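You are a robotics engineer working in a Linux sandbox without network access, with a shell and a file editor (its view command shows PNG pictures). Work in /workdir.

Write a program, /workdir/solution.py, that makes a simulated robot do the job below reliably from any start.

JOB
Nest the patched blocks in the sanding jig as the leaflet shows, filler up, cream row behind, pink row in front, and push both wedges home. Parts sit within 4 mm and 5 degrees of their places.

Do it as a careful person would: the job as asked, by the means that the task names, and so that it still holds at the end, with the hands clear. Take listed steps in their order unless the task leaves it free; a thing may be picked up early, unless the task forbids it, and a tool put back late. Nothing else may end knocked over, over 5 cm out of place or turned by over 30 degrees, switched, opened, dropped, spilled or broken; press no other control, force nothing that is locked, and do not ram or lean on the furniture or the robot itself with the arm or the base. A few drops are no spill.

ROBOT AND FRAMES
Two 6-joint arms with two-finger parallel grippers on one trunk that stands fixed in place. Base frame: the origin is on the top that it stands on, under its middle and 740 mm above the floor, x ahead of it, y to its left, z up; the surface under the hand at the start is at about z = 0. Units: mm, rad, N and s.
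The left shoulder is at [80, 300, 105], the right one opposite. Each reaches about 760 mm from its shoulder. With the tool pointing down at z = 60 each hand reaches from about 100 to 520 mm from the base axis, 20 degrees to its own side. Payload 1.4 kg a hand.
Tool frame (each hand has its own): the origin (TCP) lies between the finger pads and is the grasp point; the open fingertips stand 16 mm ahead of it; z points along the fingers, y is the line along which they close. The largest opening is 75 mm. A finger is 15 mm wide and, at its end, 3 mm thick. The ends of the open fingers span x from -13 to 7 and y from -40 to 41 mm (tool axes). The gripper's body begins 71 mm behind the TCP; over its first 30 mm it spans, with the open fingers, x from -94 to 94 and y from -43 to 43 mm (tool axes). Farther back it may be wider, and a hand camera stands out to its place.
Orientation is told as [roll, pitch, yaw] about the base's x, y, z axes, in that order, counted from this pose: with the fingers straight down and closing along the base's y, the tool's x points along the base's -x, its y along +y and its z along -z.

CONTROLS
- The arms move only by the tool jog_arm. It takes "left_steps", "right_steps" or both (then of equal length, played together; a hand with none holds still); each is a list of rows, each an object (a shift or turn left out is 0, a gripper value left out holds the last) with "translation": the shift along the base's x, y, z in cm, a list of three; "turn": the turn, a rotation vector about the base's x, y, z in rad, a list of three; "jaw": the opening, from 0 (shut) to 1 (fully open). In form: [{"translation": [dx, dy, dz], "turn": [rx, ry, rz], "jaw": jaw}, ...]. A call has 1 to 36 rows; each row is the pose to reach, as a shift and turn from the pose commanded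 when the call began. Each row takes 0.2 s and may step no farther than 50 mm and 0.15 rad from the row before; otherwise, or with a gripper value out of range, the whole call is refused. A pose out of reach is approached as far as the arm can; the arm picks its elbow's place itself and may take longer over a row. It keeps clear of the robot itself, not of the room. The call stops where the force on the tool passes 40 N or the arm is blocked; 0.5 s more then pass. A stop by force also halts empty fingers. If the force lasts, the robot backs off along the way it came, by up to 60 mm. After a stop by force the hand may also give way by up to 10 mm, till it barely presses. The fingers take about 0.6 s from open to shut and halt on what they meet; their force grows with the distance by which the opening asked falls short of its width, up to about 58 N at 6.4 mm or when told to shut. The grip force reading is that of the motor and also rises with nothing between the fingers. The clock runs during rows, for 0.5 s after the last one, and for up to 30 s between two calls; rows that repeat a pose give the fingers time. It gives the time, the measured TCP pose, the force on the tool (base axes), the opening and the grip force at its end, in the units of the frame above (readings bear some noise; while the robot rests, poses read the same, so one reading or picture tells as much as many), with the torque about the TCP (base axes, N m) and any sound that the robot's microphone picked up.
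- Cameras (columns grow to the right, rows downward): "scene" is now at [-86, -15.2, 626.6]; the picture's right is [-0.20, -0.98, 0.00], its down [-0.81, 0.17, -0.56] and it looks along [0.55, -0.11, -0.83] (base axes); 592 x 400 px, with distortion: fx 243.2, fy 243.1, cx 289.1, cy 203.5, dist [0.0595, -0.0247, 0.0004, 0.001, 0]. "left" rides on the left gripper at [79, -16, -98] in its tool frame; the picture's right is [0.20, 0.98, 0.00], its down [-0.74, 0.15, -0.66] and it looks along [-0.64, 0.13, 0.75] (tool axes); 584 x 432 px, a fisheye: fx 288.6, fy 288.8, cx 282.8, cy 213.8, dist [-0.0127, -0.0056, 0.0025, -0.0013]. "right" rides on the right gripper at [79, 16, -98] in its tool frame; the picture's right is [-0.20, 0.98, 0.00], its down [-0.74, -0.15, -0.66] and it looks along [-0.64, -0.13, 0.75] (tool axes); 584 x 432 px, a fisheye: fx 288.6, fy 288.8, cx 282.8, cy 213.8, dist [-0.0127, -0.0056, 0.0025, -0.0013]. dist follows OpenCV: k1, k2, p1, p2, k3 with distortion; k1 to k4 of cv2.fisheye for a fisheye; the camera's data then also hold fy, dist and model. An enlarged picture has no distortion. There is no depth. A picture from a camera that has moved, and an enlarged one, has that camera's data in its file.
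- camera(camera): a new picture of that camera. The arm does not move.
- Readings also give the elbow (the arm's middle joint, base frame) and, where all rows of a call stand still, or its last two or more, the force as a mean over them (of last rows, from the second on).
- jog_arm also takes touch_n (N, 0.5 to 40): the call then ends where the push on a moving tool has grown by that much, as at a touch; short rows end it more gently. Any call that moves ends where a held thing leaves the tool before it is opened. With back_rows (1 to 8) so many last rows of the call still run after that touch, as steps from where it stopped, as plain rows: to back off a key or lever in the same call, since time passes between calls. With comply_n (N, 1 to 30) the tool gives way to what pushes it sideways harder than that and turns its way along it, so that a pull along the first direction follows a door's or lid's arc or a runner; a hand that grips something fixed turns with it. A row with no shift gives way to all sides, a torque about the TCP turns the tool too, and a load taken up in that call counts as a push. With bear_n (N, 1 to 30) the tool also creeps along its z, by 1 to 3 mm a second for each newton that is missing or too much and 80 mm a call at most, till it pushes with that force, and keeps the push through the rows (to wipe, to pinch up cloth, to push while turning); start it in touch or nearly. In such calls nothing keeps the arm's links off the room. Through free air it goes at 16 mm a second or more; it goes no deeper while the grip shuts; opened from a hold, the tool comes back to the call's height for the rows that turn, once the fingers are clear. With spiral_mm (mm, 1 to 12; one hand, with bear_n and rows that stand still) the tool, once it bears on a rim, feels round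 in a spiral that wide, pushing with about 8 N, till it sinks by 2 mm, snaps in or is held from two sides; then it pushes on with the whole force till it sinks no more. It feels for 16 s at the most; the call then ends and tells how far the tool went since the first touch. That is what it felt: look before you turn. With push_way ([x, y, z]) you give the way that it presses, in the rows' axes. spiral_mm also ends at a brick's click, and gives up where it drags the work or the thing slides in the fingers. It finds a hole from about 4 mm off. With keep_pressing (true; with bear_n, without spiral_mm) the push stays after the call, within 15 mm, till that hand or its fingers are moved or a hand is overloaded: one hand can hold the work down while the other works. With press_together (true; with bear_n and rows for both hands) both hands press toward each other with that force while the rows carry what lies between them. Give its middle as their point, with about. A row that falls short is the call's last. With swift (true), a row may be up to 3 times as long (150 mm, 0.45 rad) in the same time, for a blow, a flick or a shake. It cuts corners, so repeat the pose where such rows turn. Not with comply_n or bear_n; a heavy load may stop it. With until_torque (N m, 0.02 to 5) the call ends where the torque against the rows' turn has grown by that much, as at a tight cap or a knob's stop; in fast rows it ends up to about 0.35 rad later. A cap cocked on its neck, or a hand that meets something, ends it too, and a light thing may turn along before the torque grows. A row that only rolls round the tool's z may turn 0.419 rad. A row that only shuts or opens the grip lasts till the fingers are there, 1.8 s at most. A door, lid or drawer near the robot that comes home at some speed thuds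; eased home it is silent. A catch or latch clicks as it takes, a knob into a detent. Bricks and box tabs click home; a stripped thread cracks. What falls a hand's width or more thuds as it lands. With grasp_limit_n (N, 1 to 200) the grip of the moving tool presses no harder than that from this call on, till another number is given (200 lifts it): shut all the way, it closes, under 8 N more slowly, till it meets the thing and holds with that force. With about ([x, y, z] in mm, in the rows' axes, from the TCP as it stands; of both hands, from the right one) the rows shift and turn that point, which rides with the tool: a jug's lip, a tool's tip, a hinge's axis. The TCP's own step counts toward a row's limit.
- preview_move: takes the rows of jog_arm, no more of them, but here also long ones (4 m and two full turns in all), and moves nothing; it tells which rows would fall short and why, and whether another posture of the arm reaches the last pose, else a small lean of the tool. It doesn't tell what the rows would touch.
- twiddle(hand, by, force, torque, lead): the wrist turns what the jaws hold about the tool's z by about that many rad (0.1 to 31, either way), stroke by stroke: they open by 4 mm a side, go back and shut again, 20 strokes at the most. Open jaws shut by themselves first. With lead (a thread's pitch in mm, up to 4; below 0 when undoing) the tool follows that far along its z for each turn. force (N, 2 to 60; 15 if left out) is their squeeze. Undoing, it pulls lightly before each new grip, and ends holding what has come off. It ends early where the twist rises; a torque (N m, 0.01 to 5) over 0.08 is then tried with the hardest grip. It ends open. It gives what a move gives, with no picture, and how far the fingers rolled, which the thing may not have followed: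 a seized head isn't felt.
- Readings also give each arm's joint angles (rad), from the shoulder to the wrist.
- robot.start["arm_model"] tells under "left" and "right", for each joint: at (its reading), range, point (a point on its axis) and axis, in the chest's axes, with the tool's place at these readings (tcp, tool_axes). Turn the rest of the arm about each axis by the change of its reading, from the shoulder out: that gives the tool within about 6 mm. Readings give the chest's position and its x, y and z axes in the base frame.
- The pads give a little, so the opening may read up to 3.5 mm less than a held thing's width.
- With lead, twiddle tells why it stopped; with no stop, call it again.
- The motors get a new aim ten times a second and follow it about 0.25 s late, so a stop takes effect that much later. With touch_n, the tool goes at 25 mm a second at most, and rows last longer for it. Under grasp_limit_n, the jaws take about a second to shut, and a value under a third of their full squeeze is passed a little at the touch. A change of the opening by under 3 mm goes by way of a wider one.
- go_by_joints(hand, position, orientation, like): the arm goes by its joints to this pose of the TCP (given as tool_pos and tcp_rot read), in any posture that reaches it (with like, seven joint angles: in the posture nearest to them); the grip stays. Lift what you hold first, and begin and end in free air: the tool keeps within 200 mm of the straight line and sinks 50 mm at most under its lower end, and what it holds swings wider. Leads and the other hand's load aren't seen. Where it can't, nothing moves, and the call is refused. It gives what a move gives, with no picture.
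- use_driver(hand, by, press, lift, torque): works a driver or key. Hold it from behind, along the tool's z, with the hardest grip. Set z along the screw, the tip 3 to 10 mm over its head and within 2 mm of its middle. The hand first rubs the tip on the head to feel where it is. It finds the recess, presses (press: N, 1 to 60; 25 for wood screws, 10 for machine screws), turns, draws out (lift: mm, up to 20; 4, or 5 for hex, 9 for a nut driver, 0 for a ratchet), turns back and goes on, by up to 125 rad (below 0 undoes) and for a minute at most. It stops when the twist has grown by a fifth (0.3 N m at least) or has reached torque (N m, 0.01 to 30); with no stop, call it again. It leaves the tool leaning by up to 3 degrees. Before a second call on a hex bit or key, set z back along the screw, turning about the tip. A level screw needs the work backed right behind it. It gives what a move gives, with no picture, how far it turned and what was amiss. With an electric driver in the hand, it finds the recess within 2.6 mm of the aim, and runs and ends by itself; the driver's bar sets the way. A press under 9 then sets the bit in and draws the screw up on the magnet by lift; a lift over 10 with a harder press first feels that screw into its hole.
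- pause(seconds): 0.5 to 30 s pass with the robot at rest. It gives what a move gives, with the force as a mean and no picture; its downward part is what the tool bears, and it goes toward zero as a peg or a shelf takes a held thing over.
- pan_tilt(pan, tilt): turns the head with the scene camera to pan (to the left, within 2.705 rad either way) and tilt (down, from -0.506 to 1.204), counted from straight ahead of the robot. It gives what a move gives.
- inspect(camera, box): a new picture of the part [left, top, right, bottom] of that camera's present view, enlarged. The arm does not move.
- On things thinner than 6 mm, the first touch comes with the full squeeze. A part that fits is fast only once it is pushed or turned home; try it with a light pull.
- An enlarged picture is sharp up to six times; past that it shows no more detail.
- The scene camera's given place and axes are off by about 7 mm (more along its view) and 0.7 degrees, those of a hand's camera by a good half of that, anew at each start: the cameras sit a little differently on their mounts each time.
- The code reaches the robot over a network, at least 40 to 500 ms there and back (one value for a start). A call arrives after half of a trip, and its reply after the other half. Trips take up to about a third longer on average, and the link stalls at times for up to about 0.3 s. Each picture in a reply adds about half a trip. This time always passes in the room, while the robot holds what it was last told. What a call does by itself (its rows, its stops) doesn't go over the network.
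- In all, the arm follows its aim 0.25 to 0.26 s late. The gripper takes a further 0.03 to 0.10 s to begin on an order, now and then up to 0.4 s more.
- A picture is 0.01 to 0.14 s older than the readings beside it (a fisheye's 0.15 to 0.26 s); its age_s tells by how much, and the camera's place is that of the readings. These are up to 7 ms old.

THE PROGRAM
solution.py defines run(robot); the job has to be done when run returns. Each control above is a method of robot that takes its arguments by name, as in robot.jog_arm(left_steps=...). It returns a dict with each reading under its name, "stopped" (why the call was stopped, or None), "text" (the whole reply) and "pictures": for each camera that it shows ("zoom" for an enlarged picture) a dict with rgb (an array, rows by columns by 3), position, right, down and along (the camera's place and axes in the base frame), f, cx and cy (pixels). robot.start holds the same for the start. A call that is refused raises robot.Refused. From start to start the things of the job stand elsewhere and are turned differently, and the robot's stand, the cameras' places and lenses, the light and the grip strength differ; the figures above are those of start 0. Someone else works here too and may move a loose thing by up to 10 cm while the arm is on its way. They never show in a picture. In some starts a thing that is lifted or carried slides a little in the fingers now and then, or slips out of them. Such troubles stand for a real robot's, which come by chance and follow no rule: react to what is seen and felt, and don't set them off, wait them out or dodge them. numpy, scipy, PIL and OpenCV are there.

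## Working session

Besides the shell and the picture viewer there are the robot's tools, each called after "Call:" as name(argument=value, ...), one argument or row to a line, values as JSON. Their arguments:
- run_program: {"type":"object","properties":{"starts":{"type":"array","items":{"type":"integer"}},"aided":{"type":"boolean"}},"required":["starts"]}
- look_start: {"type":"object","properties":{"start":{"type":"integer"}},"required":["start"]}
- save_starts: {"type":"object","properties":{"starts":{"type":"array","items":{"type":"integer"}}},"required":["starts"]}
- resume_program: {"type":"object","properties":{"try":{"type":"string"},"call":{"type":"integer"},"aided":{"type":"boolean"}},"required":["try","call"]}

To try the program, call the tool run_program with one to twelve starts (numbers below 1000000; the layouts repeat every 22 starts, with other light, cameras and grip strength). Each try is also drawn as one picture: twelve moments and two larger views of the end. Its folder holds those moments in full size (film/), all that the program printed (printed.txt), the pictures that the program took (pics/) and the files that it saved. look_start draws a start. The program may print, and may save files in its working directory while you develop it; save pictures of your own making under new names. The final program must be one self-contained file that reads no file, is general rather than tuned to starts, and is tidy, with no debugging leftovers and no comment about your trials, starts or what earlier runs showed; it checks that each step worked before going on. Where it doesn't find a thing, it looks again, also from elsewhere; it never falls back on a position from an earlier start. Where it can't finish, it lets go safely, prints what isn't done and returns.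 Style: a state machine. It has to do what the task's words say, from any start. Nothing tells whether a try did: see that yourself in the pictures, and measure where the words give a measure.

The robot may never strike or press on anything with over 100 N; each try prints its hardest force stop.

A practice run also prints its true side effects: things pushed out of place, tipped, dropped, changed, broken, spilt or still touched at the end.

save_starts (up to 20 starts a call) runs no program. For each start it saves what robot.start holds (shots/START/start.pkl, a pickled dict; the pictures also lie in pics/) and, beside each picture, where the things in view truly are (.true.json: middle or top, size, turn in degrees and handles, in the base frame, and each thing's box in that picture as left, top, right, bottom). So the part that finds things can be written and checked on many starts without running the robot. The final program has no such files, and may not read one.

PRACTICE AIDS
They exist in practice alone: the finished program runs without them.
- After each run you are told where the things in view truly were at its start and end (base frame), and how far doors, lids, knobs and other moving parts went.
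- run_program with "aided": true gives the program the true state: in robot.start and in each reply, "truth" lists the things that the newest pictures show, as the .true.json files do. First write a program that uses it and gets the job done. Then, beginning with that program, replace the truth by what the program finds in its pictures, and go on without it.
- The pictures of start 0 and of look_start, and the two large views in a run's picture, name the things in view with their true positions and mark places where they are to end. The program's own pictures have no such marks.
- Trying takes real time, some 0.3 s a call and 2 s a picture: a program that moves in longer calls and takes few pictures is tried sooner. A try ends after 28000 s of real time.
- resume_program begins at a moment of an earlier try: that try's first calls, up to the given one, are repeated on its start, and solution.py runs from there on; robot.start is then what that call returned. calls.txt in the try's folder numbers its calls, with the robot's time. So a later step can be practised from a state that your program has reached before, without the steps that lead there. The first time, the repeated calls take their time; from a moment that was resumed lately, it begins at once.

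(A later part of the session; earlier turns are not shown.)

```bash
cd /workdir && cat src/g_plan.py
```

```text
from f_scene import *


# ---------------------------------------------------------------- planning

LEANS = np.arange(-50, 51, 5) * DEG
RADII = (None, 400, 300, 210, 170)  # at which a hand may swing round its arm's base; None is its own
EASINGS = np.array(sorted(lattice(np.arange(0, 200, 10), np.arange(7) * -0.07), key=lambda way: way @ [1, -400]))
CARRY = 44.0            # height of a carried part's underside
OVER_JIG = 57.0         # the same above the jig
HOVER = 1.2             # a part is let go this far above the board, so that it slides freely till then


def lowest_at(tool, z):
    """The tool, raised or lowered so that the lowest point of its fingers is at that height."""
    return raised(tool, z - apply(tool, FINGERS[1].corners)[:, 2].min())


class Grip:
    """A way to hold a part: the tool's pose in the part's frame, and how awkward that is."""

    def __init__(self, shape, station, bite, flip, lean):
        x, y, self.width, off_centre = station
        pads = shift(x, y) @ turn(z=flip) @ turn(y=lean) @ DOWN
        self.pose, self.bite = lowest_at(pads @ shift(1.5, 0, 4 - TIP), shape.height - bite), bite
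        self.cost = off_centre + (lean / (25 * DEG)) ** 2


# Stations are x and y on the part, its width there, and a cost for being off its middle.
STATIONS = {BLOCK: [(0, 0, 35.8, 0)], BAR: [(x, 0, 20, abs(x) / 30) for x in (0, -35, 35, -70, 70)],
            WEDGE: [(42, 0, 38, 0), (8, 8.2, 21.7, 1)]}
BITES = {BLOCK: (8.5, 16), BAR: (12, 13), WEDGE: (10, 14)}      # how far down the fingers hold: in the jig, elsewhere


@cache
def grips_on(shape, deep=False, aside=0.0):
    return [Grip(shape, (x + aside, *rest), BITES[shape][deep], flip, lean)
            for x, *rest in STATIONS[shape] for flip in (0, np.pi) for lean in LEANS]


def overshot(slide):
    """The slide, lengthened by what the joints' friction and play swallow."""
    length = np.linalg.norm(slide)
    return slide * (1 + min(1.0, 1.5 / length)) if length else slide


def parked_tool(side):
    return from_polar(side, [2.4 * side, 335, 125, 0, 0, -0.15])


def parked_body(side):
    return hand_of(parked_tool(side), WIDEST) + links_of(side, joints_for(side, parked_tool(side)))


def within_reach(arm, place):
    """The polar place, drawn toward the middle of the arm's reach and leant outward as far as it needs."""
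    drawn = place + EASINGS @ [[0, np.sign(380 - place[1]), 0, 0, 0, 0], [0, 0, 0, 0, np.sin(place[3]), np.cos(place[3])]]
    return drawn[np.argmax(arm.room(from_polar(arm.side, drawn)) > 0.05)]


def above(arm, tool, height):
    return from_polar(arm.side, within_reach(arm, polar(arm.side, raised(tool, height))))


def drawn_in(arm, tool):
    """The tool, shifted toward the arm's base by the few mm that it may be out of reach."""
    tools = from_polar(arm.side, polar(arm.side, tool) - np.outer(np.arange(10), [0, 1, 0, 0, 0, 0]))
    return tools[np.argmax(arm.room(tools) > 0.015)]


def polar_line(side, a, b):
    count = int(np.abs((b - a) * [max(a[1], b[1]), 1, 1, 200, 200, 200]).max() / 18) + 1
    return list(from_polar(side, np.linspace(a, b, count + 1)[1:]))


def mishaps(poses, tools, height):
    """How many of the poses lie near each of the tool poses, above or below it by up to that height."""
    count = np.zeros(np.shape(tools)[:-2])
    for pose in poses:
        offsets = (tools - pose)[..., :3, 3] / [20, 20, height]
        cosine = ((tools * pose)[..., :3, :3].sum((-1, -2)) - 1) / 2
        count += (np.linalg.norm(offsets, axis=-1) < 1) & (cosine > np.cos(12 * DEG))
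    return count


def is_clear(arm, tools, opening, obstacles, margin, held=None):
    """Whether the arm reaches all the poses and keeps off the obstacles and off the robot itself."""
    tools = np.asarray(tools)
    if arm.room(tools).min() < min(0.025, 0.025 + margin / 100) or margin > 0 and mishaps(arm.barred, tools, 20).any():
        return False
    hand = hand_of(np.eye(4), opening)
    fingers = np.vstack([thing.skin() for thing in hand[:2] + [held] * bool(held)])
    body = np.vstack([thing.skin() for thing in hand[2:]])
    for points, gap in ((fingers, margin), (body, margin + 4)):
        if clearance(swept(tools, points), obstacles, gap) < gap:
            return False
    links, gap = [links_of(arm.side, q) for q in arm.joints(tools)], margin + 8
    if clearance(np.vstack([link.skin() for own in links for link in own[1:]]), obstacles + STAND, gap) < gap:
        return False
    whole = np.vstack([fingers, body])
    return all(clearance(apply(tool, whole), STAND, 30) >= margin + 5 and
               clearance(apply(tool, whole), own[:2], 30) >= margin + 13
               for tool, own in zip(arm.on_stand(tools), links))


def route(arm, start, goal, opening, obstacles, held=None, radii=RADII, margin=5):
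    """Legs that lead up, round the arm's base and down to the goal; a held part stays level if it can."""
    @cache
    def leg(p, q):
        return polar_line(arm.side, np.array(p), np.array(q))

    @cache
    def is_free(p, q, gap):
        return is_clear(arm, leg(p, q), opening, obstacles, gap, held)

    a, b = tuple(polar(arm.side, start)), tuple(polar(arm.side, goal))
    for height in max(a[2], b[2], 0 if held else 90) + np.array([0, 18, 45, 100, 180]):
        up, over = (tuple(within_reach(arm, np.r_[end[:2], height, end[3:]])) for end in (a, b))
        if not all(is_free(*span) for span in ((over, over, margin), (up, up, margin), (a, up, -4), (over, b, 0))):
            continue
        turnings = (up[3:], over[3:]), (over[3:], over[3:]), (up[3:], up[3:]), ((a[3], 0, 0), (b[3], 0, 0))
        for (early, late), radius in product(turnings, radii):
            marks = [up, (a[0], radius or up[1], height, *early), (b[0], radius or over[1], height, *late), over]
            spans = list(zip(marks, marks[1:]))
            if all(arm.room(leg(*span)).min() > 0.025 for span in spans) and all(
                    is_free(*span, margin) for span in spans):
                return [leg(p, q) for p, q in [(a, up), *spans, (over, b)] if p != q] or [[goal]]
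    return None


def grip_costs(arm, poses, grips, lift):
    """How awkward each grip is on a part at each of the poses; infinite where the arm can't."""
    tools = np.asarray(poses)[..., None, :, :] @ np.array([grip.pose for grip in grips])
    room = np.minimum(arm.room(tools), arm.room(raised(tools, lift)))
    costs = 0.06 / np.maximum(room, 0.06) + [grip.cost / 2 for grip in grips]
    costs += 3 * mishaps(arm.shunned, tools, 150) + 9 * mishaps(arm.barred, tools, 60)
    return np.where((room > 0.06) & (costs < 9), costs, np.inf)


class Transfer:
    """One part taken by one arm to a goal: a place in the jig, or a spot on the table."""

    def __init__(self, arm, part, grip, goal, place=None):
        self.arm, self.part, self.grip, self.goal, self.place = arm, part, grip, goal, place
        self.opening = grip.width + 16
        self.release = grip.width + (6 if place and place.push else 13)

    def way_in(self):
        """The tool's poses from where it looks at the part down to where it grips."""
        tool = self.part.pose @ self.grip.pose
        return [above(self.arm, tool, CARRY), raised(tool, self.grip.bite + 6), tool]

    def way_down(self):
        """The tool's poses from where it looks at the goal down to where it lets go."""
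        tool = self.goal @ (inverse(self.arm.held.pose) if self.arm.held else self.grip.pose)
        if not self.place:
            tool = max(tool, lowest_at(tool, 3), key=lambda pose: pose[2, 3])
        return [raised(tool, OVER_JIG - BOARD if self.place else CARRY), tool]


class Stroke:
    """Shut fingers that come down on or beside a part and slide it: to a place in the jig, or along the table."""

    def __init__(self, arm, part, tools, place=None):
        self.arm, self.part, self.place = arm, part, place
        self.relative = [inverse(part.pose) @ tool for tool in tools]

    def tools(self):
        return [self.part.pose @ pose for pose in self.relative]


STROKE_STEP, STROKE_GAP = 5.0, 5.0
STROKE_LENGTHS = np.arange(1, 21) * STROKE_STEP
STROKE_AXES = np.array([turn(y=-lean) @ turn(z=twist) @ DOWN for lean, twist in lattice(
    np.r_[0, 10, -10, 20, -20, 30, -30, 40:76:5] * DEG, [np.pi / 2, -np.pi / 2, 0])])


class Slide:
    """How a part moves, in its own frame, under a finger that goes straight on and doesn't slip on it.

    Pushed at a side, the part turns as the friction on the table lets it; pressed on its top, it just goes along.
    """

    def __init__(self, shape, contact, way, inward=None):
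        self.contact, self.way, self.inward, self.on_top = contact, way, inward, inward is None
        spoke = (contact - shape.inside.mean(0)) * [1, 1, 0]
        sluggishness = shape.inside.var(0).sum() + spoke @ spoke
        self.poses, pose = [], np.eye(4)
        for _ in STROKE_LENGTHS:
            axes = pose[:3, :3]
            spin = np.cross(axes @ spoke, way) / sluggishness * (not self.on_top)
            force = way - np.cross(spin, axes @ spoke)
            if self.on_top or force @ axes @ inward > 0.8 * np.linalg.norm(force):
                pose = nudged(pose @ shift(*contact), STROKE_STEP * np.r_[way, spin]) @ shift(*-contact)
            self.poses.append(pose)

    def starts(self, pose, bearing):
        """Tool poses, the most upright first, with the shut fingers just short of the contact."""
        contact, starts = apply(pose, self.contact), []
        blade = np.vstack([finger.rim[finger.rim[:, 2] > -12] for finger in FINGERS.values()])
        for axes in turn(z=bearing) @ STROKE_AXES:
            for depth in (4,) if self.on_top else (16, 9, 5):
                tool = raised(axes, contact[2] - depth - apply(axes, blade)[:, 2].min())
                low = apply(tool, blade)
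                low = low[low[:, 2] < (low[:, 2].min() + 1 if self.on_top else contact[2])]
                inward = np.zeros(3) if self.on_top else pose[:3, :3] @ self.inward
                front = np.average(low, 0, np.exp((low - low.mean(0)) @ inward / 1.5))
                starts.append(shift(*(contact - front - STROKE_GAP * inward)[:2]) @ tool)
        return np.array(starts)


@cache
def side_slides(shape):
    edges = zip(shape.points[shape.weights == 1], shape.sides[shape.weights == 1, 1])
    edges = [(point, -normal) for point, normal in edges
             if np.linalg.norm(shape.corners - point, axis=1).min() > 5][::2 + 3 * (shape is BAR)]
    return [Slide(shape, point, apply(turn(z=angle), inward), inward)
            for point, inward in edges for angle in np.arange(-45, 46, 15) * DEG]


@cache
def top_slides(shape):
    """The finger presses so far back on the top that the part won't tip."""
    spots = shape.inside[(shape.gap(shape.inside) < -5) & (np.abs(shape.inside[:, 0]) < 45)][::3]
    ways = [apply(turn(z=angle), [1, 0, 0]) for angle in np.arange(24) * 15 * DEG]
    return [Slide(shape, np.r_[spot[:2], shape.height], way) for spot in spots for way in ways
            if shape.gap(spot + 20 * way) < 0 and abs(np.cross(spot - shape.inside.mean(0), way)[2]) < 18]


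class Planner:
    """Chooses which arm takes which part, and how."""

    def __init__(self, scene):
        self.scene, self.arms = scene, scene.rig.arms

    def next_move(self, places):
        """The move that comes next on the way to filling the first of the places that are left."""
        scene, place = self.scene, places[0]
        for part in scene.parts:
            if scene.is_lined_up(part, place) and (move := self.push(part, place)):
                return move
        astray = [part for part in scene.spare() if not scene.is_loose(part)
                  and not any(scene.is_lined_up(part, later) for later in places[1:])]
        for part in sorted(astray, key=lambda part: apart(scene.on_jig(part), place.pose)[0]):
            if move := part.kind == place.kind and self.direct(part, place) or self.staged(part):
                return move
        if len(places) > len(PLACES) - 3 and (move := self.gathering(places)):
            return move
        parts = [part for part in scene.parts if part.kind == place.kind and scene.is_loose(part)]
        parts = self.ranked(parts, [later for later in places if later.kind == place.kind])
        for plan, part in product((self.direct, self.staged), parts):
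            if move := plan(part, place):
                return move
        parts.sort(key=lambda part: self.hardship(part, part.pose))
        return next(filter(None, map(self.easing, parts)), None)

    def obstacles(self, arm, but=None):
        return self.scene.obstacles(but) + parked_body(-arm.side)

    def goals(self, place):
        goal = self.scene.jig.pose @ place.release
        return [goal, goal @ turn(z=np.pi)] if place.kind == "bar" else [goal]

    def can_come(self, arm, tool, opening):
        return route(arm, parked_tool(arm.side), tool, opening, self.obstacles(arm))

    def can_pick(self, move):
        """Whether the fingers get down beside the part; narrows their opening as far as that needs."""
        hover, near, tool = move.way_in()
        for play, margin in ((16, 2), (10, 1.5), (5, 0.3)):
            move.opening = move.grip.width + play
            if is_clear(move.arm, line(hover, near, 15) + line(near, tool, 8), move.opening,
                        self.obstacles(move.arm, move.part), margin):
                return True
        return False

    def can_put(self, move, margin=0.3):
        """Whether the fingers get down at the goal; they push a part that is a little off back into its place."""
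        homes = {self.scene.occupant(place): self.scene.jig.pose @ place.pose for place in PLACES}
        obstacles = [thing.at(homes.get(thing, thing.pose)) for thing in self.obstacles(move.arm, move.part)]
        return is_clear(move.arm, line(*move.way_down(), 15), move.release, obstacles, margin)

    def can_carry(self, move):
        held = move.part.at(inverse(move.grip.pose))
        return self.can_come(move.arm, move.way_in()[0], move.opening) and route(
            move.arm, move.way_in()[0], move.way_down()[0], move.grip.width, self.obstacles(move.arm, move.part), held)

    def direct_ways(self, part, place):
        """The transfers of the part straight to the place that the arms reach, with their costs, best first."""
        grips, ways = grips_on(part.shape, aside=place.aside), []
        for arm in self.arms:
            for goal in self.goals(place):
                costs = grip_costs(arm, part.pose, grips, 16) + grip_costs(arm, goal, grips, OVER_JIG - BOARD)
                ways += [(cost, Transfer(arm, part, grip, goal, place)) for cost, grip in zip(costs, grips) if cost < 9]
        return sorted(ways, key=lambda way: way[0])

    def ranked(self, parts, places):
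        """The parts in the order that suits the first place, given that the others need parts too."""
        if len(parts) < 2:
            return parts
        costs = np.array([[min([cost for cost, _ in self.direct_ways(part, place)], default=4) for place in places]
                          for part in parts]).clip(0, 4)

        def total(k):
            rest = np.delete(costs, k, 0)[:, 1:]
            return costs[k, 0] + rest[linear_sum_assignment(rest)].sum()

        return [parts[k] for k in sorted(range(len(parts)), key=total)]

    def direct(self, part, place):
        fit = (move for _, move in self.direct_ways(part, place) if self.can_pick(move) and self.can_put(move))
        return next((move for move, _ in zip(fit, range(3)) if self.can_carry(move)), None)

    def free_spots(self, part, keep_free=()):
        """Poses on the table where the part would lie well clear of everything."""
        spots = lattice(np.arange(-420, 61, 35), np.arange(-490, 491, 35), np.arange(12) * 30 * DEG)
        poses = np.array([self.scene.jig.pose @ planar(*spot) for spot in spots])
        points = swept(poses, part.shape.foot)
        free = apply(inverse(self.scene.jig.pose), points)[:, 0] > -480
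        for thing in self.scene.things(but=part) + STAND + list(keep_free):
            near = np.flatnonzero(np.linalg.norm(points - thing.pose[:3, 3], axis=1) < thing.shape.radius + 40)
            free[near] &= thing.gap(points[near]) > (45 if thing in STAND else 30)
        return poses[free.reshape(len(poses), -1).all(1)]

    def staged(self, part, place=None, keep_free=()):
        """A transfer to a handy spot on the table; with a place, to one from which it goes there directly."""
        spots = self.free_spots(part, keep_free)
        costs = np.linalg.norm(spots[:, :3, 3] - part.pose[:3, 3], axis=1) / 400 + self.hardship(part, spots) / 25
        if place:
            costs = costs + self.onward_costs(part, spots, place)
        grips = grips_on(part.shape, self.scene.is_loose(part))
        ways = []
        for arm in self.arms:
            picks = grip_costs(arm, part.pose, grips, 22)
            usable = [k for k in np.argsort(picks) if picks[k] < 9]
            usable = (k for k in usable if self.can_pick(Transfer(arm, part, grips[k], None)))
            for k, _ in zip(usable, range(6)):
                totals = costs + picks[k] + grip_costs(arm, spots, grips[k:k + 1], CARRY)[:, 0]
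                ways += [(totals[n], Transfer(arm, part, grips[k], spots[n])) for n in np.argsort(totals)[:12]]
        for cost, move in sorted(ways, key=lambda way: way[0])[:30]:
            if cost < np.inf and self.can_put(move) and (not place or self.leads_on(move, place)) and self.can_carry(move):
                return move
        return None

    def onward_costs(self, part, spots, place):
        grips, costs = grips_on(part.shape, aside=place.aside), np.full(len(spots), np.inf)
        for arm in self.arms:
            for goal in self.goals(place):
                puts = grip_costs(arm, goal, grips, OVER_JIG - BOARD)
                usable = (k for k in np.argsort(puts)
                          if puts[k] < 9 and self.can_put(Transfer(arm, part, grips[k], goal, place)))
                for k, _ in zip(usable, range(4)):
                    costs = np.minimum(costs, puts[k] + 2 * grip_costs(arm, spots, grips[k:k + 1], CARRY)[:, 0])
        return costs

    def leads_on(self, move, place):
        """Whether the part could go straight to the place after the transfer."""
        pose, move.part.pose = move.part.pose, move.goal
        onward = self.direct(move.part, place)
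        move.part.pose = pose
        return onward

    def unloading(self, move):
        """The transfer, turned toward a spot on the table that suits the way the part is held now."""
        arm = move.arm
        spots = self.free_spots(move.part, keep_free=[move.part.at(move.goal)])
        tools = spots @ inverse(arm.held.pose)
        costs = np.linalg.norm(spots[:, :3, 3] - arm.tool[:3, 3], axis=1) + 100 * np.abs(
            arm.joints(tools)[:, 5] - arm.joints(arm.tool)[5])
        costs[~(np.minimum(arm.room(tools), arm.room(raised(tools, CARRY))) > 0.08)] = np.inf
        for k in np.argsort(costs)[:20]:
            new = Transfer(arm, move.part, move.grip, spots[k])
            if self.can_put(new) and route(arm, arm.tool, new.way_down()[0], arm.opening, self.obstacles(arm), arm.held):
                return new
        return None

    # ------------------------------------------------------------ parts that the fingers don't get round

    def nearest_arm(self, part):
        return min(self.arms, key=lambda arm: np.linalg.norm(part.pose[:3, 3] - arm_base(arm.side)))

    def distance(self, part):
        return np.linalg.norm(part.pose[:3, 3] - arm_base(self.nearest_arm(part).side))

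    def gaps(self, part, poses, points, limit):
        """For the part at each of the poses, how far these points of it are from all else, up to the limit."""
        points = swept(poses.reshape(-1, 4, 4), np.array(points, float))
        gaps = np.full(len(points), float(limit))
        for thing in self.scene.things(but=part) + STAND:
            near = np.linalg.norm(points - thing.pose[:3, 3], axis=1) < thing.shape.radius + limit
            if near.any():
                gaps[near] = np.minimum(gaps[near], thing.gap(points[near]))
        return gaps.reshape(*poses.shape[:-2], -1).min(-1)

    def hardship(self, part, poses):
        """About how many mm the part lacks, at each of the poses, to lie where fingers easily get round it."""
        offsets = poses[..., None, :3, 3] - [arm_base(arm.side) for arm in self.arms]
        radius = np.linalg.norm(offsets, axis=-1)
        lengthwise = np.abs((offsets * poses[..., None, :3, 0]).sum(-1)) / radius
        reach = np.maximum(radius - 460 - 150 * lengthwise, 200 - radius).clip(0) + 0.2 * np.abs(radius - 340)
        x, y, width, _ = STATIONS[part.shape][0]
        beside = self.gaps(part, poses, [(x, y + side * (width / 2 + 6), 20) for side in (1, -1)], 12)
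        return reach.min(-1) + 4 * (12 - beside) + 0.5 * (110 - self.gaps(part, poses, [(x, y, 150)], 110))

    def lane(self, part):
        """The part at poses along the straight way into the nearest arm's easy reach."""
        offset, radius = part.pose[:3, 3] - arm_base(self.nearest_arm(part).side), self.distance(part)
        end = shift(*offset * (np.clip(radius, 230, 520) / radius - 1)) @ part.pose
        return [part.at(pose) for pose in [part.pose] + line(part.pose, end, 25)]

    def gathering(self, places):
        """A move that fetches a far part while the jig is still low enough to reach over."""
        far = [part for part in self.scene.parts if self.scene.is_loose(part) and self.distance(part) > 570]
        lanes = {part: self.lane(part) for part in far}
        for part in sorted(far, key=self.distance):
            place = next((place for place in places[::-1] if place.kind == part.kind), None)
            keep_free = [thing for other in far if other is not part for thing in lanes[other]]
            if move := self.staged(part, place, keep_free) or self.staged(part, None, keep_free) or self.easing(part):
                return move
        return None

    def easing(self, part):
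        """A move that makes a part easier to pick up: another one is taken out of its way, or it is slid."""
        lane = self.lane(part)
        points = np.vstack([thing.skin() for thing in lane])
        blockers = [other for other in self.scene.parts
                    if other is not part and self.scene.is_loose(other) and other.least_gap(points, 22) < 22]
        blockers.sort(key=lambda other: self.hardship(other, other.pose))
        for other in blockers:
            if move := self.staged(other, keep_free=lane):
                return move
        return next(filter(None, map(self.stroke, [part] + blockers)), None)

    def stroke(self, part):
        """The stroke that leaves a loose part handiest; pressing on its top is the last resort."""
        outline = part.shape.foot
        least = self.gaps(part, part.pose, outline, 10) - 1
        for slides in (side_slides(part.shape), top_slides(part.shape)):
            poses = part.pose @ np.array([slide.poses for slide in slides])
            gains = self.hardship(part, part.pose) - self.hardship(part, poses) - 0.05 * STROKE_LENGTHS
            gains[np.maximum.accumulate(self.gaps(part, poses, outline, 10) < least, axis=1)] = 0
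            for k in np.argsort(-gains.max(1)):
                if gains[k].max() < 6:
                    break
                if stroke := self.stroke_for(part, slides[k], STROKE_LENGTHS[gains[k].argmax()]):
                    stroke.expected = poses[k, gains[k].argmax()]  #dev
                    return stroke
        return None

    def stroke_for(self, part, slide, length):
        arm = self.nearest_arm(part)
        starts = slide.starts(part.pose, polar(arm.side, part.pose @ DOWN)[0])
        ends = shift(*(length + STROKE_GAP) * (part.pose[:3, :3] @ slide.way)) @ starts
        usable = (np.minimum(arm.room(starts), arm.room(ends)) > 0.026) & (mishaps(arm.shunned, starts, 150) == 0)
        for start, end in list(zip(starts[usable], ends[usable]))[:9]:
            hover = above(arm, start, 35)
            down = line(hover, raised(start, 20), 10) + line(raised(start, 20), start, 10)
            if is_clear(arm, down + line(start, end, 15), 0, self.obstacles(arm, part), 2) and (
                    slide.on_top or is_clear(arm, down, 0, [part], 0)) and self.can_come(arm, hover, 0):
                return Stroke(arm, part, [hover, start, end])
        return None

    def viewpoints(self):
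        """Arms and tool poses from which a hand's camera sees spots worth a look, with those spots, best first."""
        scene, found = self.scene, []
        for arm in self.arms:
            for bearing, radius, twist in lattice(np.arange(-1.2, 2.3, 0.35), [250, 400], [-1.4, -0.7, 0, 0.7, 1.4]):
                tool = from_polar(arm.side, [bearing * arm.side, radius, 120, twist, 0, 0])
                rays = apply(inverse(tool @ arm.mount), scene.cells)
                seen = (np.abs(rays[:, 0]) < 0.7 * rays[:, 2]) & (np.abs(rays[:, 1] / rays[:, 2] + 0.05) < 0.3)
                seen &= np.linalg.norm(rays, axis=1) < 380
                if scene.unseen[seen].sum() > 0.4:
                    found.append((arm, tool, seen))
        return sorted(found, key=lambda view: -scene.unseen[view[2]].sum())

    # ------------------------------------------------------------ the last millimetres

    def entry(self, move):
        """The poses through which a held part goes from above the jig to its goal."""
        goal, place = move.goal, move.place
        if place.kind == "bar":
            end = -np.sign(goal[:3, 0] @ move.arm.tool[:3, 0])      # the end that the camera sees goes in first
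            aside = np.zeros(3) if place.push else (self.scene.jig.pose @ place.pose - goal)[:3, 3]
            marks = ((-4.5, OVER_JIG - 3, 2), (-4.5, 30, 2), (4, 30, 2), (3, BOARD + 6, 0), (0, BOARD + HOVER, 0))
            poses = [shift(*aside) @ goal @ shift(x * end, 0, z - BOARD) @ turn(y=tilt * DEG * end) for x, z, tilt in marks]
            return poses + [shift(*overshot(-aside)) @ poses[-1]]
        if place.kind == "wedge":
            return [raised(goal, OVER_JIG - BOARD), raised(goal, HOVER)]
        movable = [part for part in self.scene.parts if apart(part.pose, goal)[0] < 60 + part.shape.radius]
        outline = apply(goal, BLOCK.rim[BLOCK.rim[:, 2] == FOOT] + [0, 0, 8])
        offsets = lattice(np.arange(-8, 8.1, 0.5), np.arange(-8, 8.1, 0.5), [0]) @ goal[:3, :3].T
        points = outline + offsets[:, None]
        from_parts = np.min([part.gap(points).min(1) for part in movable] + [np.full(len(offsets), 9)], axis=0)
        from_jig, far = self.scene.jig.gap(points).min(1), np.linalg.norm(offsets, axis=1)
        upper = offsets[np.argmax(np.minimum(from_parts, 3.5) - 0.15 * far)]
        lower = offsets[np.argmax(np.minimum(np.minimum(from_jig, 2.5), from_parts + 1.8) - 0.15 * far)]
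        trace("entry", upper @ self.scene.jig.pose[:3, :3], lower @ self.scene.jig.pose[:3, :3], np.max(np.minimum(from_parts, 3.5)))  #dev
        past, home = upper + overshot(lower - upper), lower + overshot(-lower) + self.scene.jig.pose[:3, 0]
        marks = ((upper, OVER_JIG - 3), (upper, FENCE + 2), (past, FENCE + 2),
                 (lower, BOARD + 10), (home, BOARD + 10), (home, BOARD + HOVER))
        return [shift(*offset[:2], z - BOARD) @ goal for offset, z in marks]

    def push(self, part, place):
        """The stroke that pushes a lined-up part to its place."""
        way = np.r_[place.push, 0.0]
        home = place.pose[:3, 3] + {BAR: (-10, 0, 0), WEDGE: (-2, -50, 0)}[part.shape]
        return self.shove(part, home, way, -(self.scene.miss(part, place.pose)[:3] @ way), place)

    def unjamming(self, bar):
        """The stroke that pushes a bar's end off the rail before which it is caught, if it is."""
        out, other = sorted(apply(self.scene.on_jig(bar), [(-171, 0, 0), (171, 0, 0)]), key=lambda end: end[0])
        way = np.array([0, np.sign(other[1]), 0])
        return other[0] - out[0] > 8 and self.shove(bar, out + 12 * way - [2, 0, 0], way, 14)

    def shove(self, part, home, way, length, place=None):
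        """The stroke that takes a point on the part's side that far along a way to its home (jig's frame)."""
        ways, across = [], turn(z=np.arctan2(way[1], way[0]) + np.pi / 2)
        for flip, lean, side_lean in lattice([0, np.pi], LEANS[2:-2], [0, -15 * DEG, 15 * DEG]):
            tips = shift(*home) @ across @ turn(z=flip) @ turn(y=lean) @ turn(x=side_lean)
            tool = lowest_at(tips @ DOWN @ shift(1.5, 0, 6 - TIP), BOARD + 7)
            before, end = (self.scene.jig.pose @ shift(*way * mm) @ tool for mm in (-length - 11, -5))
            tools = [raised(before, 34), before, end]
            for arm in self.arms:
                room = arm.room(tools).min()
                if room > 0.06:
                    ways.append((0.06 / room + (lean ** 2 + 4 * side_lean ** 2) / (25 * DEG) ** 2, arm, tools))
        for _, arm, tools in sorted(ways, key=lambda way: way[0]):
            if is_clear(arm, line(*tools[:2], 10), 0, self.obstacles(arm), 1) and is_clear(
                    arm, line(*tools[1:], 10), 0, self.obstacles(arm, part), 1) and self.can_come(arm, tools[0], 0):
                return Stroke(arm, part, tools, place)
        return None
```

```bash
cd /workdir && cat src/f_scene.py
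```

```text
from e_arm import *


# ---------------------------------------------------------------- what lies where

PINKISH = 0.035
HELD_BAR = np.diag(np.square([3, 0.6, 2, 0.3 * DEG, 2 * DEG, 0.25 * DEG]))     # the doubt in its pose, in its own axes

# How near its place a part has to be (mm, rad): as it is laid in, once the rows are pushed together, and in the end.
LAID, READY, HOME = (6.5, 8 * DEG), (3.3, 4 * DEG), (3.9, 4.8 * DEG)


class Scene:
    """The jig, the leaflet and the parts, as last seen."""

    def __init__(self, rig):
        self.rig = rig
        self.jig = self.leaflet = None
        self.parts, self.misfits = [], []   # misfits lie near their places, but not near enough
        self.changed = False                # whether a part has gone from where it lay since the last survey
        self.camera_error, self.whole = np.eye(4), None     # how the head's camera really sits; its last full view
        self.cells = self.unseen = None     # spots on the bench, and how much each is worth a look

    def things(self, but=None):
        return [thing for thing in [self.jig, self.leaflet] + self.parts if thing and thing is not but]

    def obstacles(self, but=None):
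        wall = [Thing("wall", WALL, self.jig.pose)] if self.jig else []
        return self.things(but) + wall + [TABLE]

    def bench(self):
        return Area(self.jig.pose, (-520, 230), (-600, 600))

    def board(self):
        return Area(self.jig.pose, (-260, 80), (-260, 260))

    def missing(self, shape):
        kinds = [kind for kind in COUNTS if SHAPES[kind] is shape]
        return sum(COUNTS[kind] for kind in kinds) - sum(part.shape is shape for part in self.parts)

    # ------------------------------------------------------------ the head's camera

    def head_view(self, box=None):
        view = self.rig.view("scene", box)
        view.pose = view.told @ self.camera_error
        view.mask_out(self.rig.bodies(), 1)
        return view

    def close_up(self, pose, solid):
        """An enlarged picture that holds the solid at that pose."""
        pixels = self.whole.project(apply(pose, solid.reshape(-1, 3)))
        size = np.array(self.whole.rgb.shape[1::-1])
        half = size * np.clip((np.ptp(pixels, axis=0) / size).max() * 1.06, 1 / 6, 1) / 2
        middle = np.clip((pixels.min(0) + pixels.max(0)) / 2, half, size - half)
        return self.head_view([*(middle - half), *(middle + half)])

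    def tiles(self, whole):
        """Enlarged pictures that cover the bench."""
        pixels = whole.project(self.bench().grid(20, 20)).reshape(-1, 2)
        pixels = pixels[whole.usable(pixels)]
        size = np.array(whole.rgb.shape[1::-1]) / 2.8
        low, high = pixels.min(0), pixels.max(0)
        counts = np.ceil((high - low - 6) / (size - 6)).astype(int)
        corners = lattice(*[np.linspace(a, max(a, b - s), n) for a, b, s, n in zip(low, high, size, counts)])
        views = []
        for corner in corners:
            inside = ((pixels >= corner) & (pixels <= corner + size)).all(1)
            if inside.sum() > 15:
                views.append(self.head_view([*corner, *np.minimum(corner + size, whole.rgb.shape[1::-1])]))
                pixels = pixels[~inside]
        return views

    def find_jig(self, whole):
        """Finds the jig, and from its known size how the head's camera really sits."""
        note_table_tone(whole, Area(np.eye(4), (0, 550), (-450, 450)), [])
        for pose in candidates([whole], JIG, Area(np.eye(4), (50, 800), (-650, 650)), 0, 3, pitch=4.0):
            jig = Thing("jig", JIG, pose)
            fit_thing([whole], jig, [], spread(5, 0.001, 0.001, 2), (3, 2, 2))
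            view = self.close_up(jig.pose, JIG.corners)
            fit_camera([view], [[jig]], [], spread(8, 10, 1, 1), (10, 8, 6, 4, 3, 2, 2), view.told)
            share = agreement([view], [jig])[0]
            trace("jig", xyw(jig.pose), share, step_between(view.told, view.pose) * U)  #dev
            if share > 0.55:
                self.jig, self.camera_error = jig, inverse(view.told) @ view.pose
                whole.pose = whole.told @ self.camera_error
                return True
        return False

    def find_leaflet(self, whole):
        fits = []
        for y in (-140, -70, 0, 70, 140):
            leaflet = Thing("leaflet", LEAFLET, self.jig.pose @ shift(130, y))
            trials = lattice(np.arange(-60, 61, 5), np.arange(-50, 51, 5), [0], [0], [0], np.arange(-14, 15) * DEG)
            trials[:, :2] = trials[:, :2] @ self.jig.pose[:2, :2].T
            leaflet.pose = nudged(leaflet.pose, best_steps(whole, [leaflet], [], leaflet.pose[:3, 3], trials, blur=1)[0])
            fit_thing([whole], leaflet, [], spread(10, 0.001, 0.001, 3), (5, 4, 3, 2, 2))
            fits.append((agreement([whole], [leaflet])[0], leaflet))
        share, leaflet = max(fits, key=lambda fit: fit[0])
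        trace("leaflet", xyw(inverse(self.jig.pose) @ leaflet.pose), [round(f[0], 2) for f in fits])  #dev
        if share > 0.5:
            self.leaflet = leaflet

    # ------------------------------------------------------------ the parts

    def name(self, views, part):
        """Gives the part its kind by the tone of its top, if that shows and suits its shape."""
        tones = top_tones(views, part, self.things(but=part))
        if len(tones) >= 6 and likeness(tones, part.shape).mean() > 0.4:
            part.redness = np.median(tones[:, 0])
            part.kind = {BAR: "bar", WEDGE: "wedge", BLOCK: "pink" if part.redness > PINKISH else "cream"}[part.shape]

    def sort_blocks(self):
        """With all blocks in sight and falling into two halves by tone, the redder half is pink."""
        blocks = sorted((part for part in self.parts if part.shape is BLOCK), key=lambda part: part.redness)
        if not self.missing(BLOCK) and np.diff([block.redness for block in blocks]).argmax() == COUNTS["cream"] - 1:
            for k, block in enumerate(blocks):
                block.kind = "cream" if k < COUNTS["cream"] else "pink"
            trace("redness", np.array([block.redness for block in blocks]))  #dev

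    def overlaps(self, part):
        return clearance(part.skin(), self.things(but=part), 1) < -4 or clearance(
            apply(part.pose, part.shape.skin * [0.9, 0.4, 0] + [0, 0, 10]), self.things(but=part), 1) < -2

    def floor_at(self, pose):
        return BOARD if self.jig.gap(np.r_[pose[:2, 3], 1]) < 0 else 0.0

    def fit_lying(self, views, part):
        """Fits a part that lies flat. Returns the share of its edges borne out and the weight of all."""
        others = self.things(but=part)
        part.pose = refit(views, part, others)[0].pose
        if part.shape is BAR:
            slid = [part.at(part.pose @ shift(x)) for x in np.arange(-120, 121, 4)]
            part.pose = max(slid, key=lambda bar: np.prod(agreement(views, [bar], others))).pose
            fit_thing(views, part, others, LYING)
        return agreement(views, [part], others)

    def find_parts(self, views, area, floor=0.0):
        """Looks in the views for the parts that are missing."""
        for shape in (BAR, WEDGE, BLOCK):
            if not self.missing(shape):
                continue
            found, poses = [], candidates(views, shape, area, floor, 18 if shape is BLOCK else 6)
            for pose in poses + [self.jig.pose @ place.pose for place in PLACES if SHAPES[place.kind] is shape]:
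                part = Thing(None, shape, pose)
                own = in_sight(views, part)
                if own and self.floor_at(pose) == floor and not self.overlaps(part):
                    found.append((*self.fit_lying(own, part), part, own))
            for share, shown, part, own in sorted(found, key=lambda fit: -fit[0] ** 4 * fit[1]):
                if share > 0.8 and shown > 30 and self.missing(shape) and not self.overlaps(part):
                    self.name(own, part)
                    if part.kind:
                        self.parts.append(part)
                if share > 0.6 and (part.kind or not self.overlaps(part)): trace("part", part.kind, xyw(self.on_jig(part)), floor, share, shown)  #dev
        self.sort_blocks()

    def track(self, views, part):
        """Refits a known part. Returns whether the views show it there, or None if they show too little."""
        own = in_sight(views, part)
        if not own:
            return None
        trial, share, shown = refit(own, part, self.things(but=part))
        trace("track", part.kind, xyw(self.on_jig(trial)), xyw(trial.pose) - xyw(part.pose), share, shown)  #dev
        if shown < 30:
            return None
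        found = bool(share > 0.6 and self.jig.gap(apply(trial.pose, trial.shape.rim) + [0, 0, 2]).min() > -1.8)
        if found:
            part.pose = trial.pose
        return found

    def confirm(self, views, part):
        """Refits a part, afresh from its place if it has one, and forgets it if the views deny it."""
        found = self.track(views, part)
        for place in PLACES:
            if found is False and self.sits(part, place):
                twin = part.at(self.jig.pose @ place.pose)
                self.parts.remove(part)
                found = self.track(views, twin)
                self.parts.append(part)
                part.pose = twin.pose
        if found is False:
            self.forget(part)

    def forget(self, part):
        self.parts.remove(part)
        self.changed = True

    def put_down(self, part):
        self.parts.append(part)
        self.misfits = [other for other in self.misfits if other is not part]

    def survey(self):
        """Brings everything up to date with the head's camera. Returns whether the jig is in sight."""
        whole = self.whole = self.head_view()
        if not self.jig and not self.find_jig(whole):
            return False
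        if not self.leaflet:
            self.find_leaflet(whole)
        views = self.tiles(whole)
        for view in views:
            note_table_tone(view, self.bench(), self.things())
        for part in list(self.parts):
            self.confirm(views, part)
        self.changed = False
        self.find_parts(views, self.bench())
        self.find_parts(views, self.board(), BOARD)
        self.cells = self.bench().grid(25, 15).reshape(-1, 3)
        seen = np.any([view.usable(view.project(self.cells)) for view in views], axis=0)
        self.unseen = np.where(seen, 0.03, 1.0) * (np.abs(apply(inverse(self.jig.pose), self.cells)[:, 1]) < 540)
        return True

    def inspect(self):
        """Refits the parts in the jig in enlarged pictures, and notes those that sit too loosely."""
        views = [self.close_up(self.jig.pose, prism(box(-165, 25, y - 105, y + 105), 0, FENCE)) for y in (-95, 95)]
        for part in [part for part in self.parts if not self.is_loose(part)]:
            self.confirm(views, part)
        self.misfits, within = [], HOME if any(map(self.occupant, WEDGES)) else READY
        self.misfits = [part for place in PLACES
                        if not place.push and (part := self.occupant(place)) and not self.sits(part, place, within)]

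    def look(self, arm, sure=True, moved=None):
        """Takes a picture with the hand's camera, finds the hand from it, and checks the parts near by."""
        view = arm.snap(self.things())
        robot = self.rig.other(arm).body() + arm.body()[4:6]
        located = arm.locate(view, [self.jig] + [part for part in self.parts if part is not moved], self.things() + robot)
        if sure and not located:
            raise Trouble(f"the {arm.name} hand's camera doesn't show what was expected")
        view.mask_out(robot)
        for part in [part for part in self.parts if located and part is not moved]:
            if apart(part.pose, arm.tool)[0] < 90 + part.shape.radius:
                if not self.is_loose(part):
                    self.track([view], part)
                else:
                    share, shown = agreement([view], [part], self.things())
                    self.changed |= bool(share < 0.4 and shown > 50)
        if sure and arm.held and arm.held.shape is BAR:
            self.look_at_ends(arm)
        return view

    def look_at_ends(self, arm):
        """Refits a held bar with the head's camera, which tells far better how it lies lengthwise."""
        bar = arm.load
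        views = [self.close_up(bar.pose, prism(box(x - 50, x + 50, -30, 30), 0, 20)) for x in (-140, 140)]
        axes = np.kron(np.eye(2), bar.pose[:3, :3])
        covariance = axes @ HELD_BAR @ axes.T
        fitted, share, shown = refit(views, bar, self.things(), covariance, draws(4 * covariance, 8000), 4)
        trace("ends", share, shown, step_between(self.on_jig(bar), self.on_jig(fitted)) * U)  #dev
        if share > 0.7 and shown > 20:
            arm.held.pose = inverse(arm.tool) @ fitted.pose
        elif shown > 60:
            raise Trouble("the head's camera doesn't show the bar in the fingers")

    def look_for_parts(self, arm):
        view = self.look(arm, sure=False)
        ahead = view.pose[:3, 3] + 200 * view.pose[:3, 2]
        area = Area(shift(*ahead[:2]), (-240, 240), (-240, 240))
        note_table_tone(view, area, self.things())
        for floor in (0.0, BOARD):
            self.find_parts([view], area, floor)

    # ------------------------------------------------------------ parts and places

    def on_jig(self, part):
        return inverse(self.jig.pose) @ part.pose

    def is_loose(self, part):
        return bool(part.pose[2, 3] < BOARD / 2)

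    def miss(self, part, pose):
        """The step from a pose in the jig's frame to the part, in that frame."""
        turns = (0, np.pi) if part.shape is BAR else (0,)
        steps = [step_between(pose @ turn(z=angle), self.on_jig(part)) for angle in turns]
        return min(steps, key=lambda step: np.linalg.norm(step[3:]))

    def sits(self, part, place, within=LAID):
        if part.kind != place.kind or part in self.misfits:
            return False
        off, turned = np.linalg.norm(self.miss(part, place.pose).reshape(2, 3), axis=1)
        return off < within[0] and turned < within[1] and off + turned * part.shape.radius < 10

    def occupant(self, place):
        return next((part for part in self.parts if self.sits(part, place)), None)

    def is_home(self, place):
        return any(self.sits(part, place, HOME) for part in self.parts)

    def spare(self):
        """The parts that are in no place."""
        return [part for part in self.parts if not any(self.sits(part, place) for place in PLACES)]

    def is_lined_up(self, part, place):
        """Whether the part lies on the board where a push takes it to the place."""
        if not place.push or part.kind != place.kind or self.is_loose(part):
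            return False
        miss, way = self.miss(part, place.pose), np.r_[place.push, 0]
        along = miss[:3] @ way
        before, across, turned = {BAR: (20, 5, 5 * DEG), WEDGE: (85, 14, 12 * DEG)}[part.shape]
        return -before < along < 6 and np.linalg.norm(miss[:3] - along * way) < across and abs(miss[5]) < turned
```

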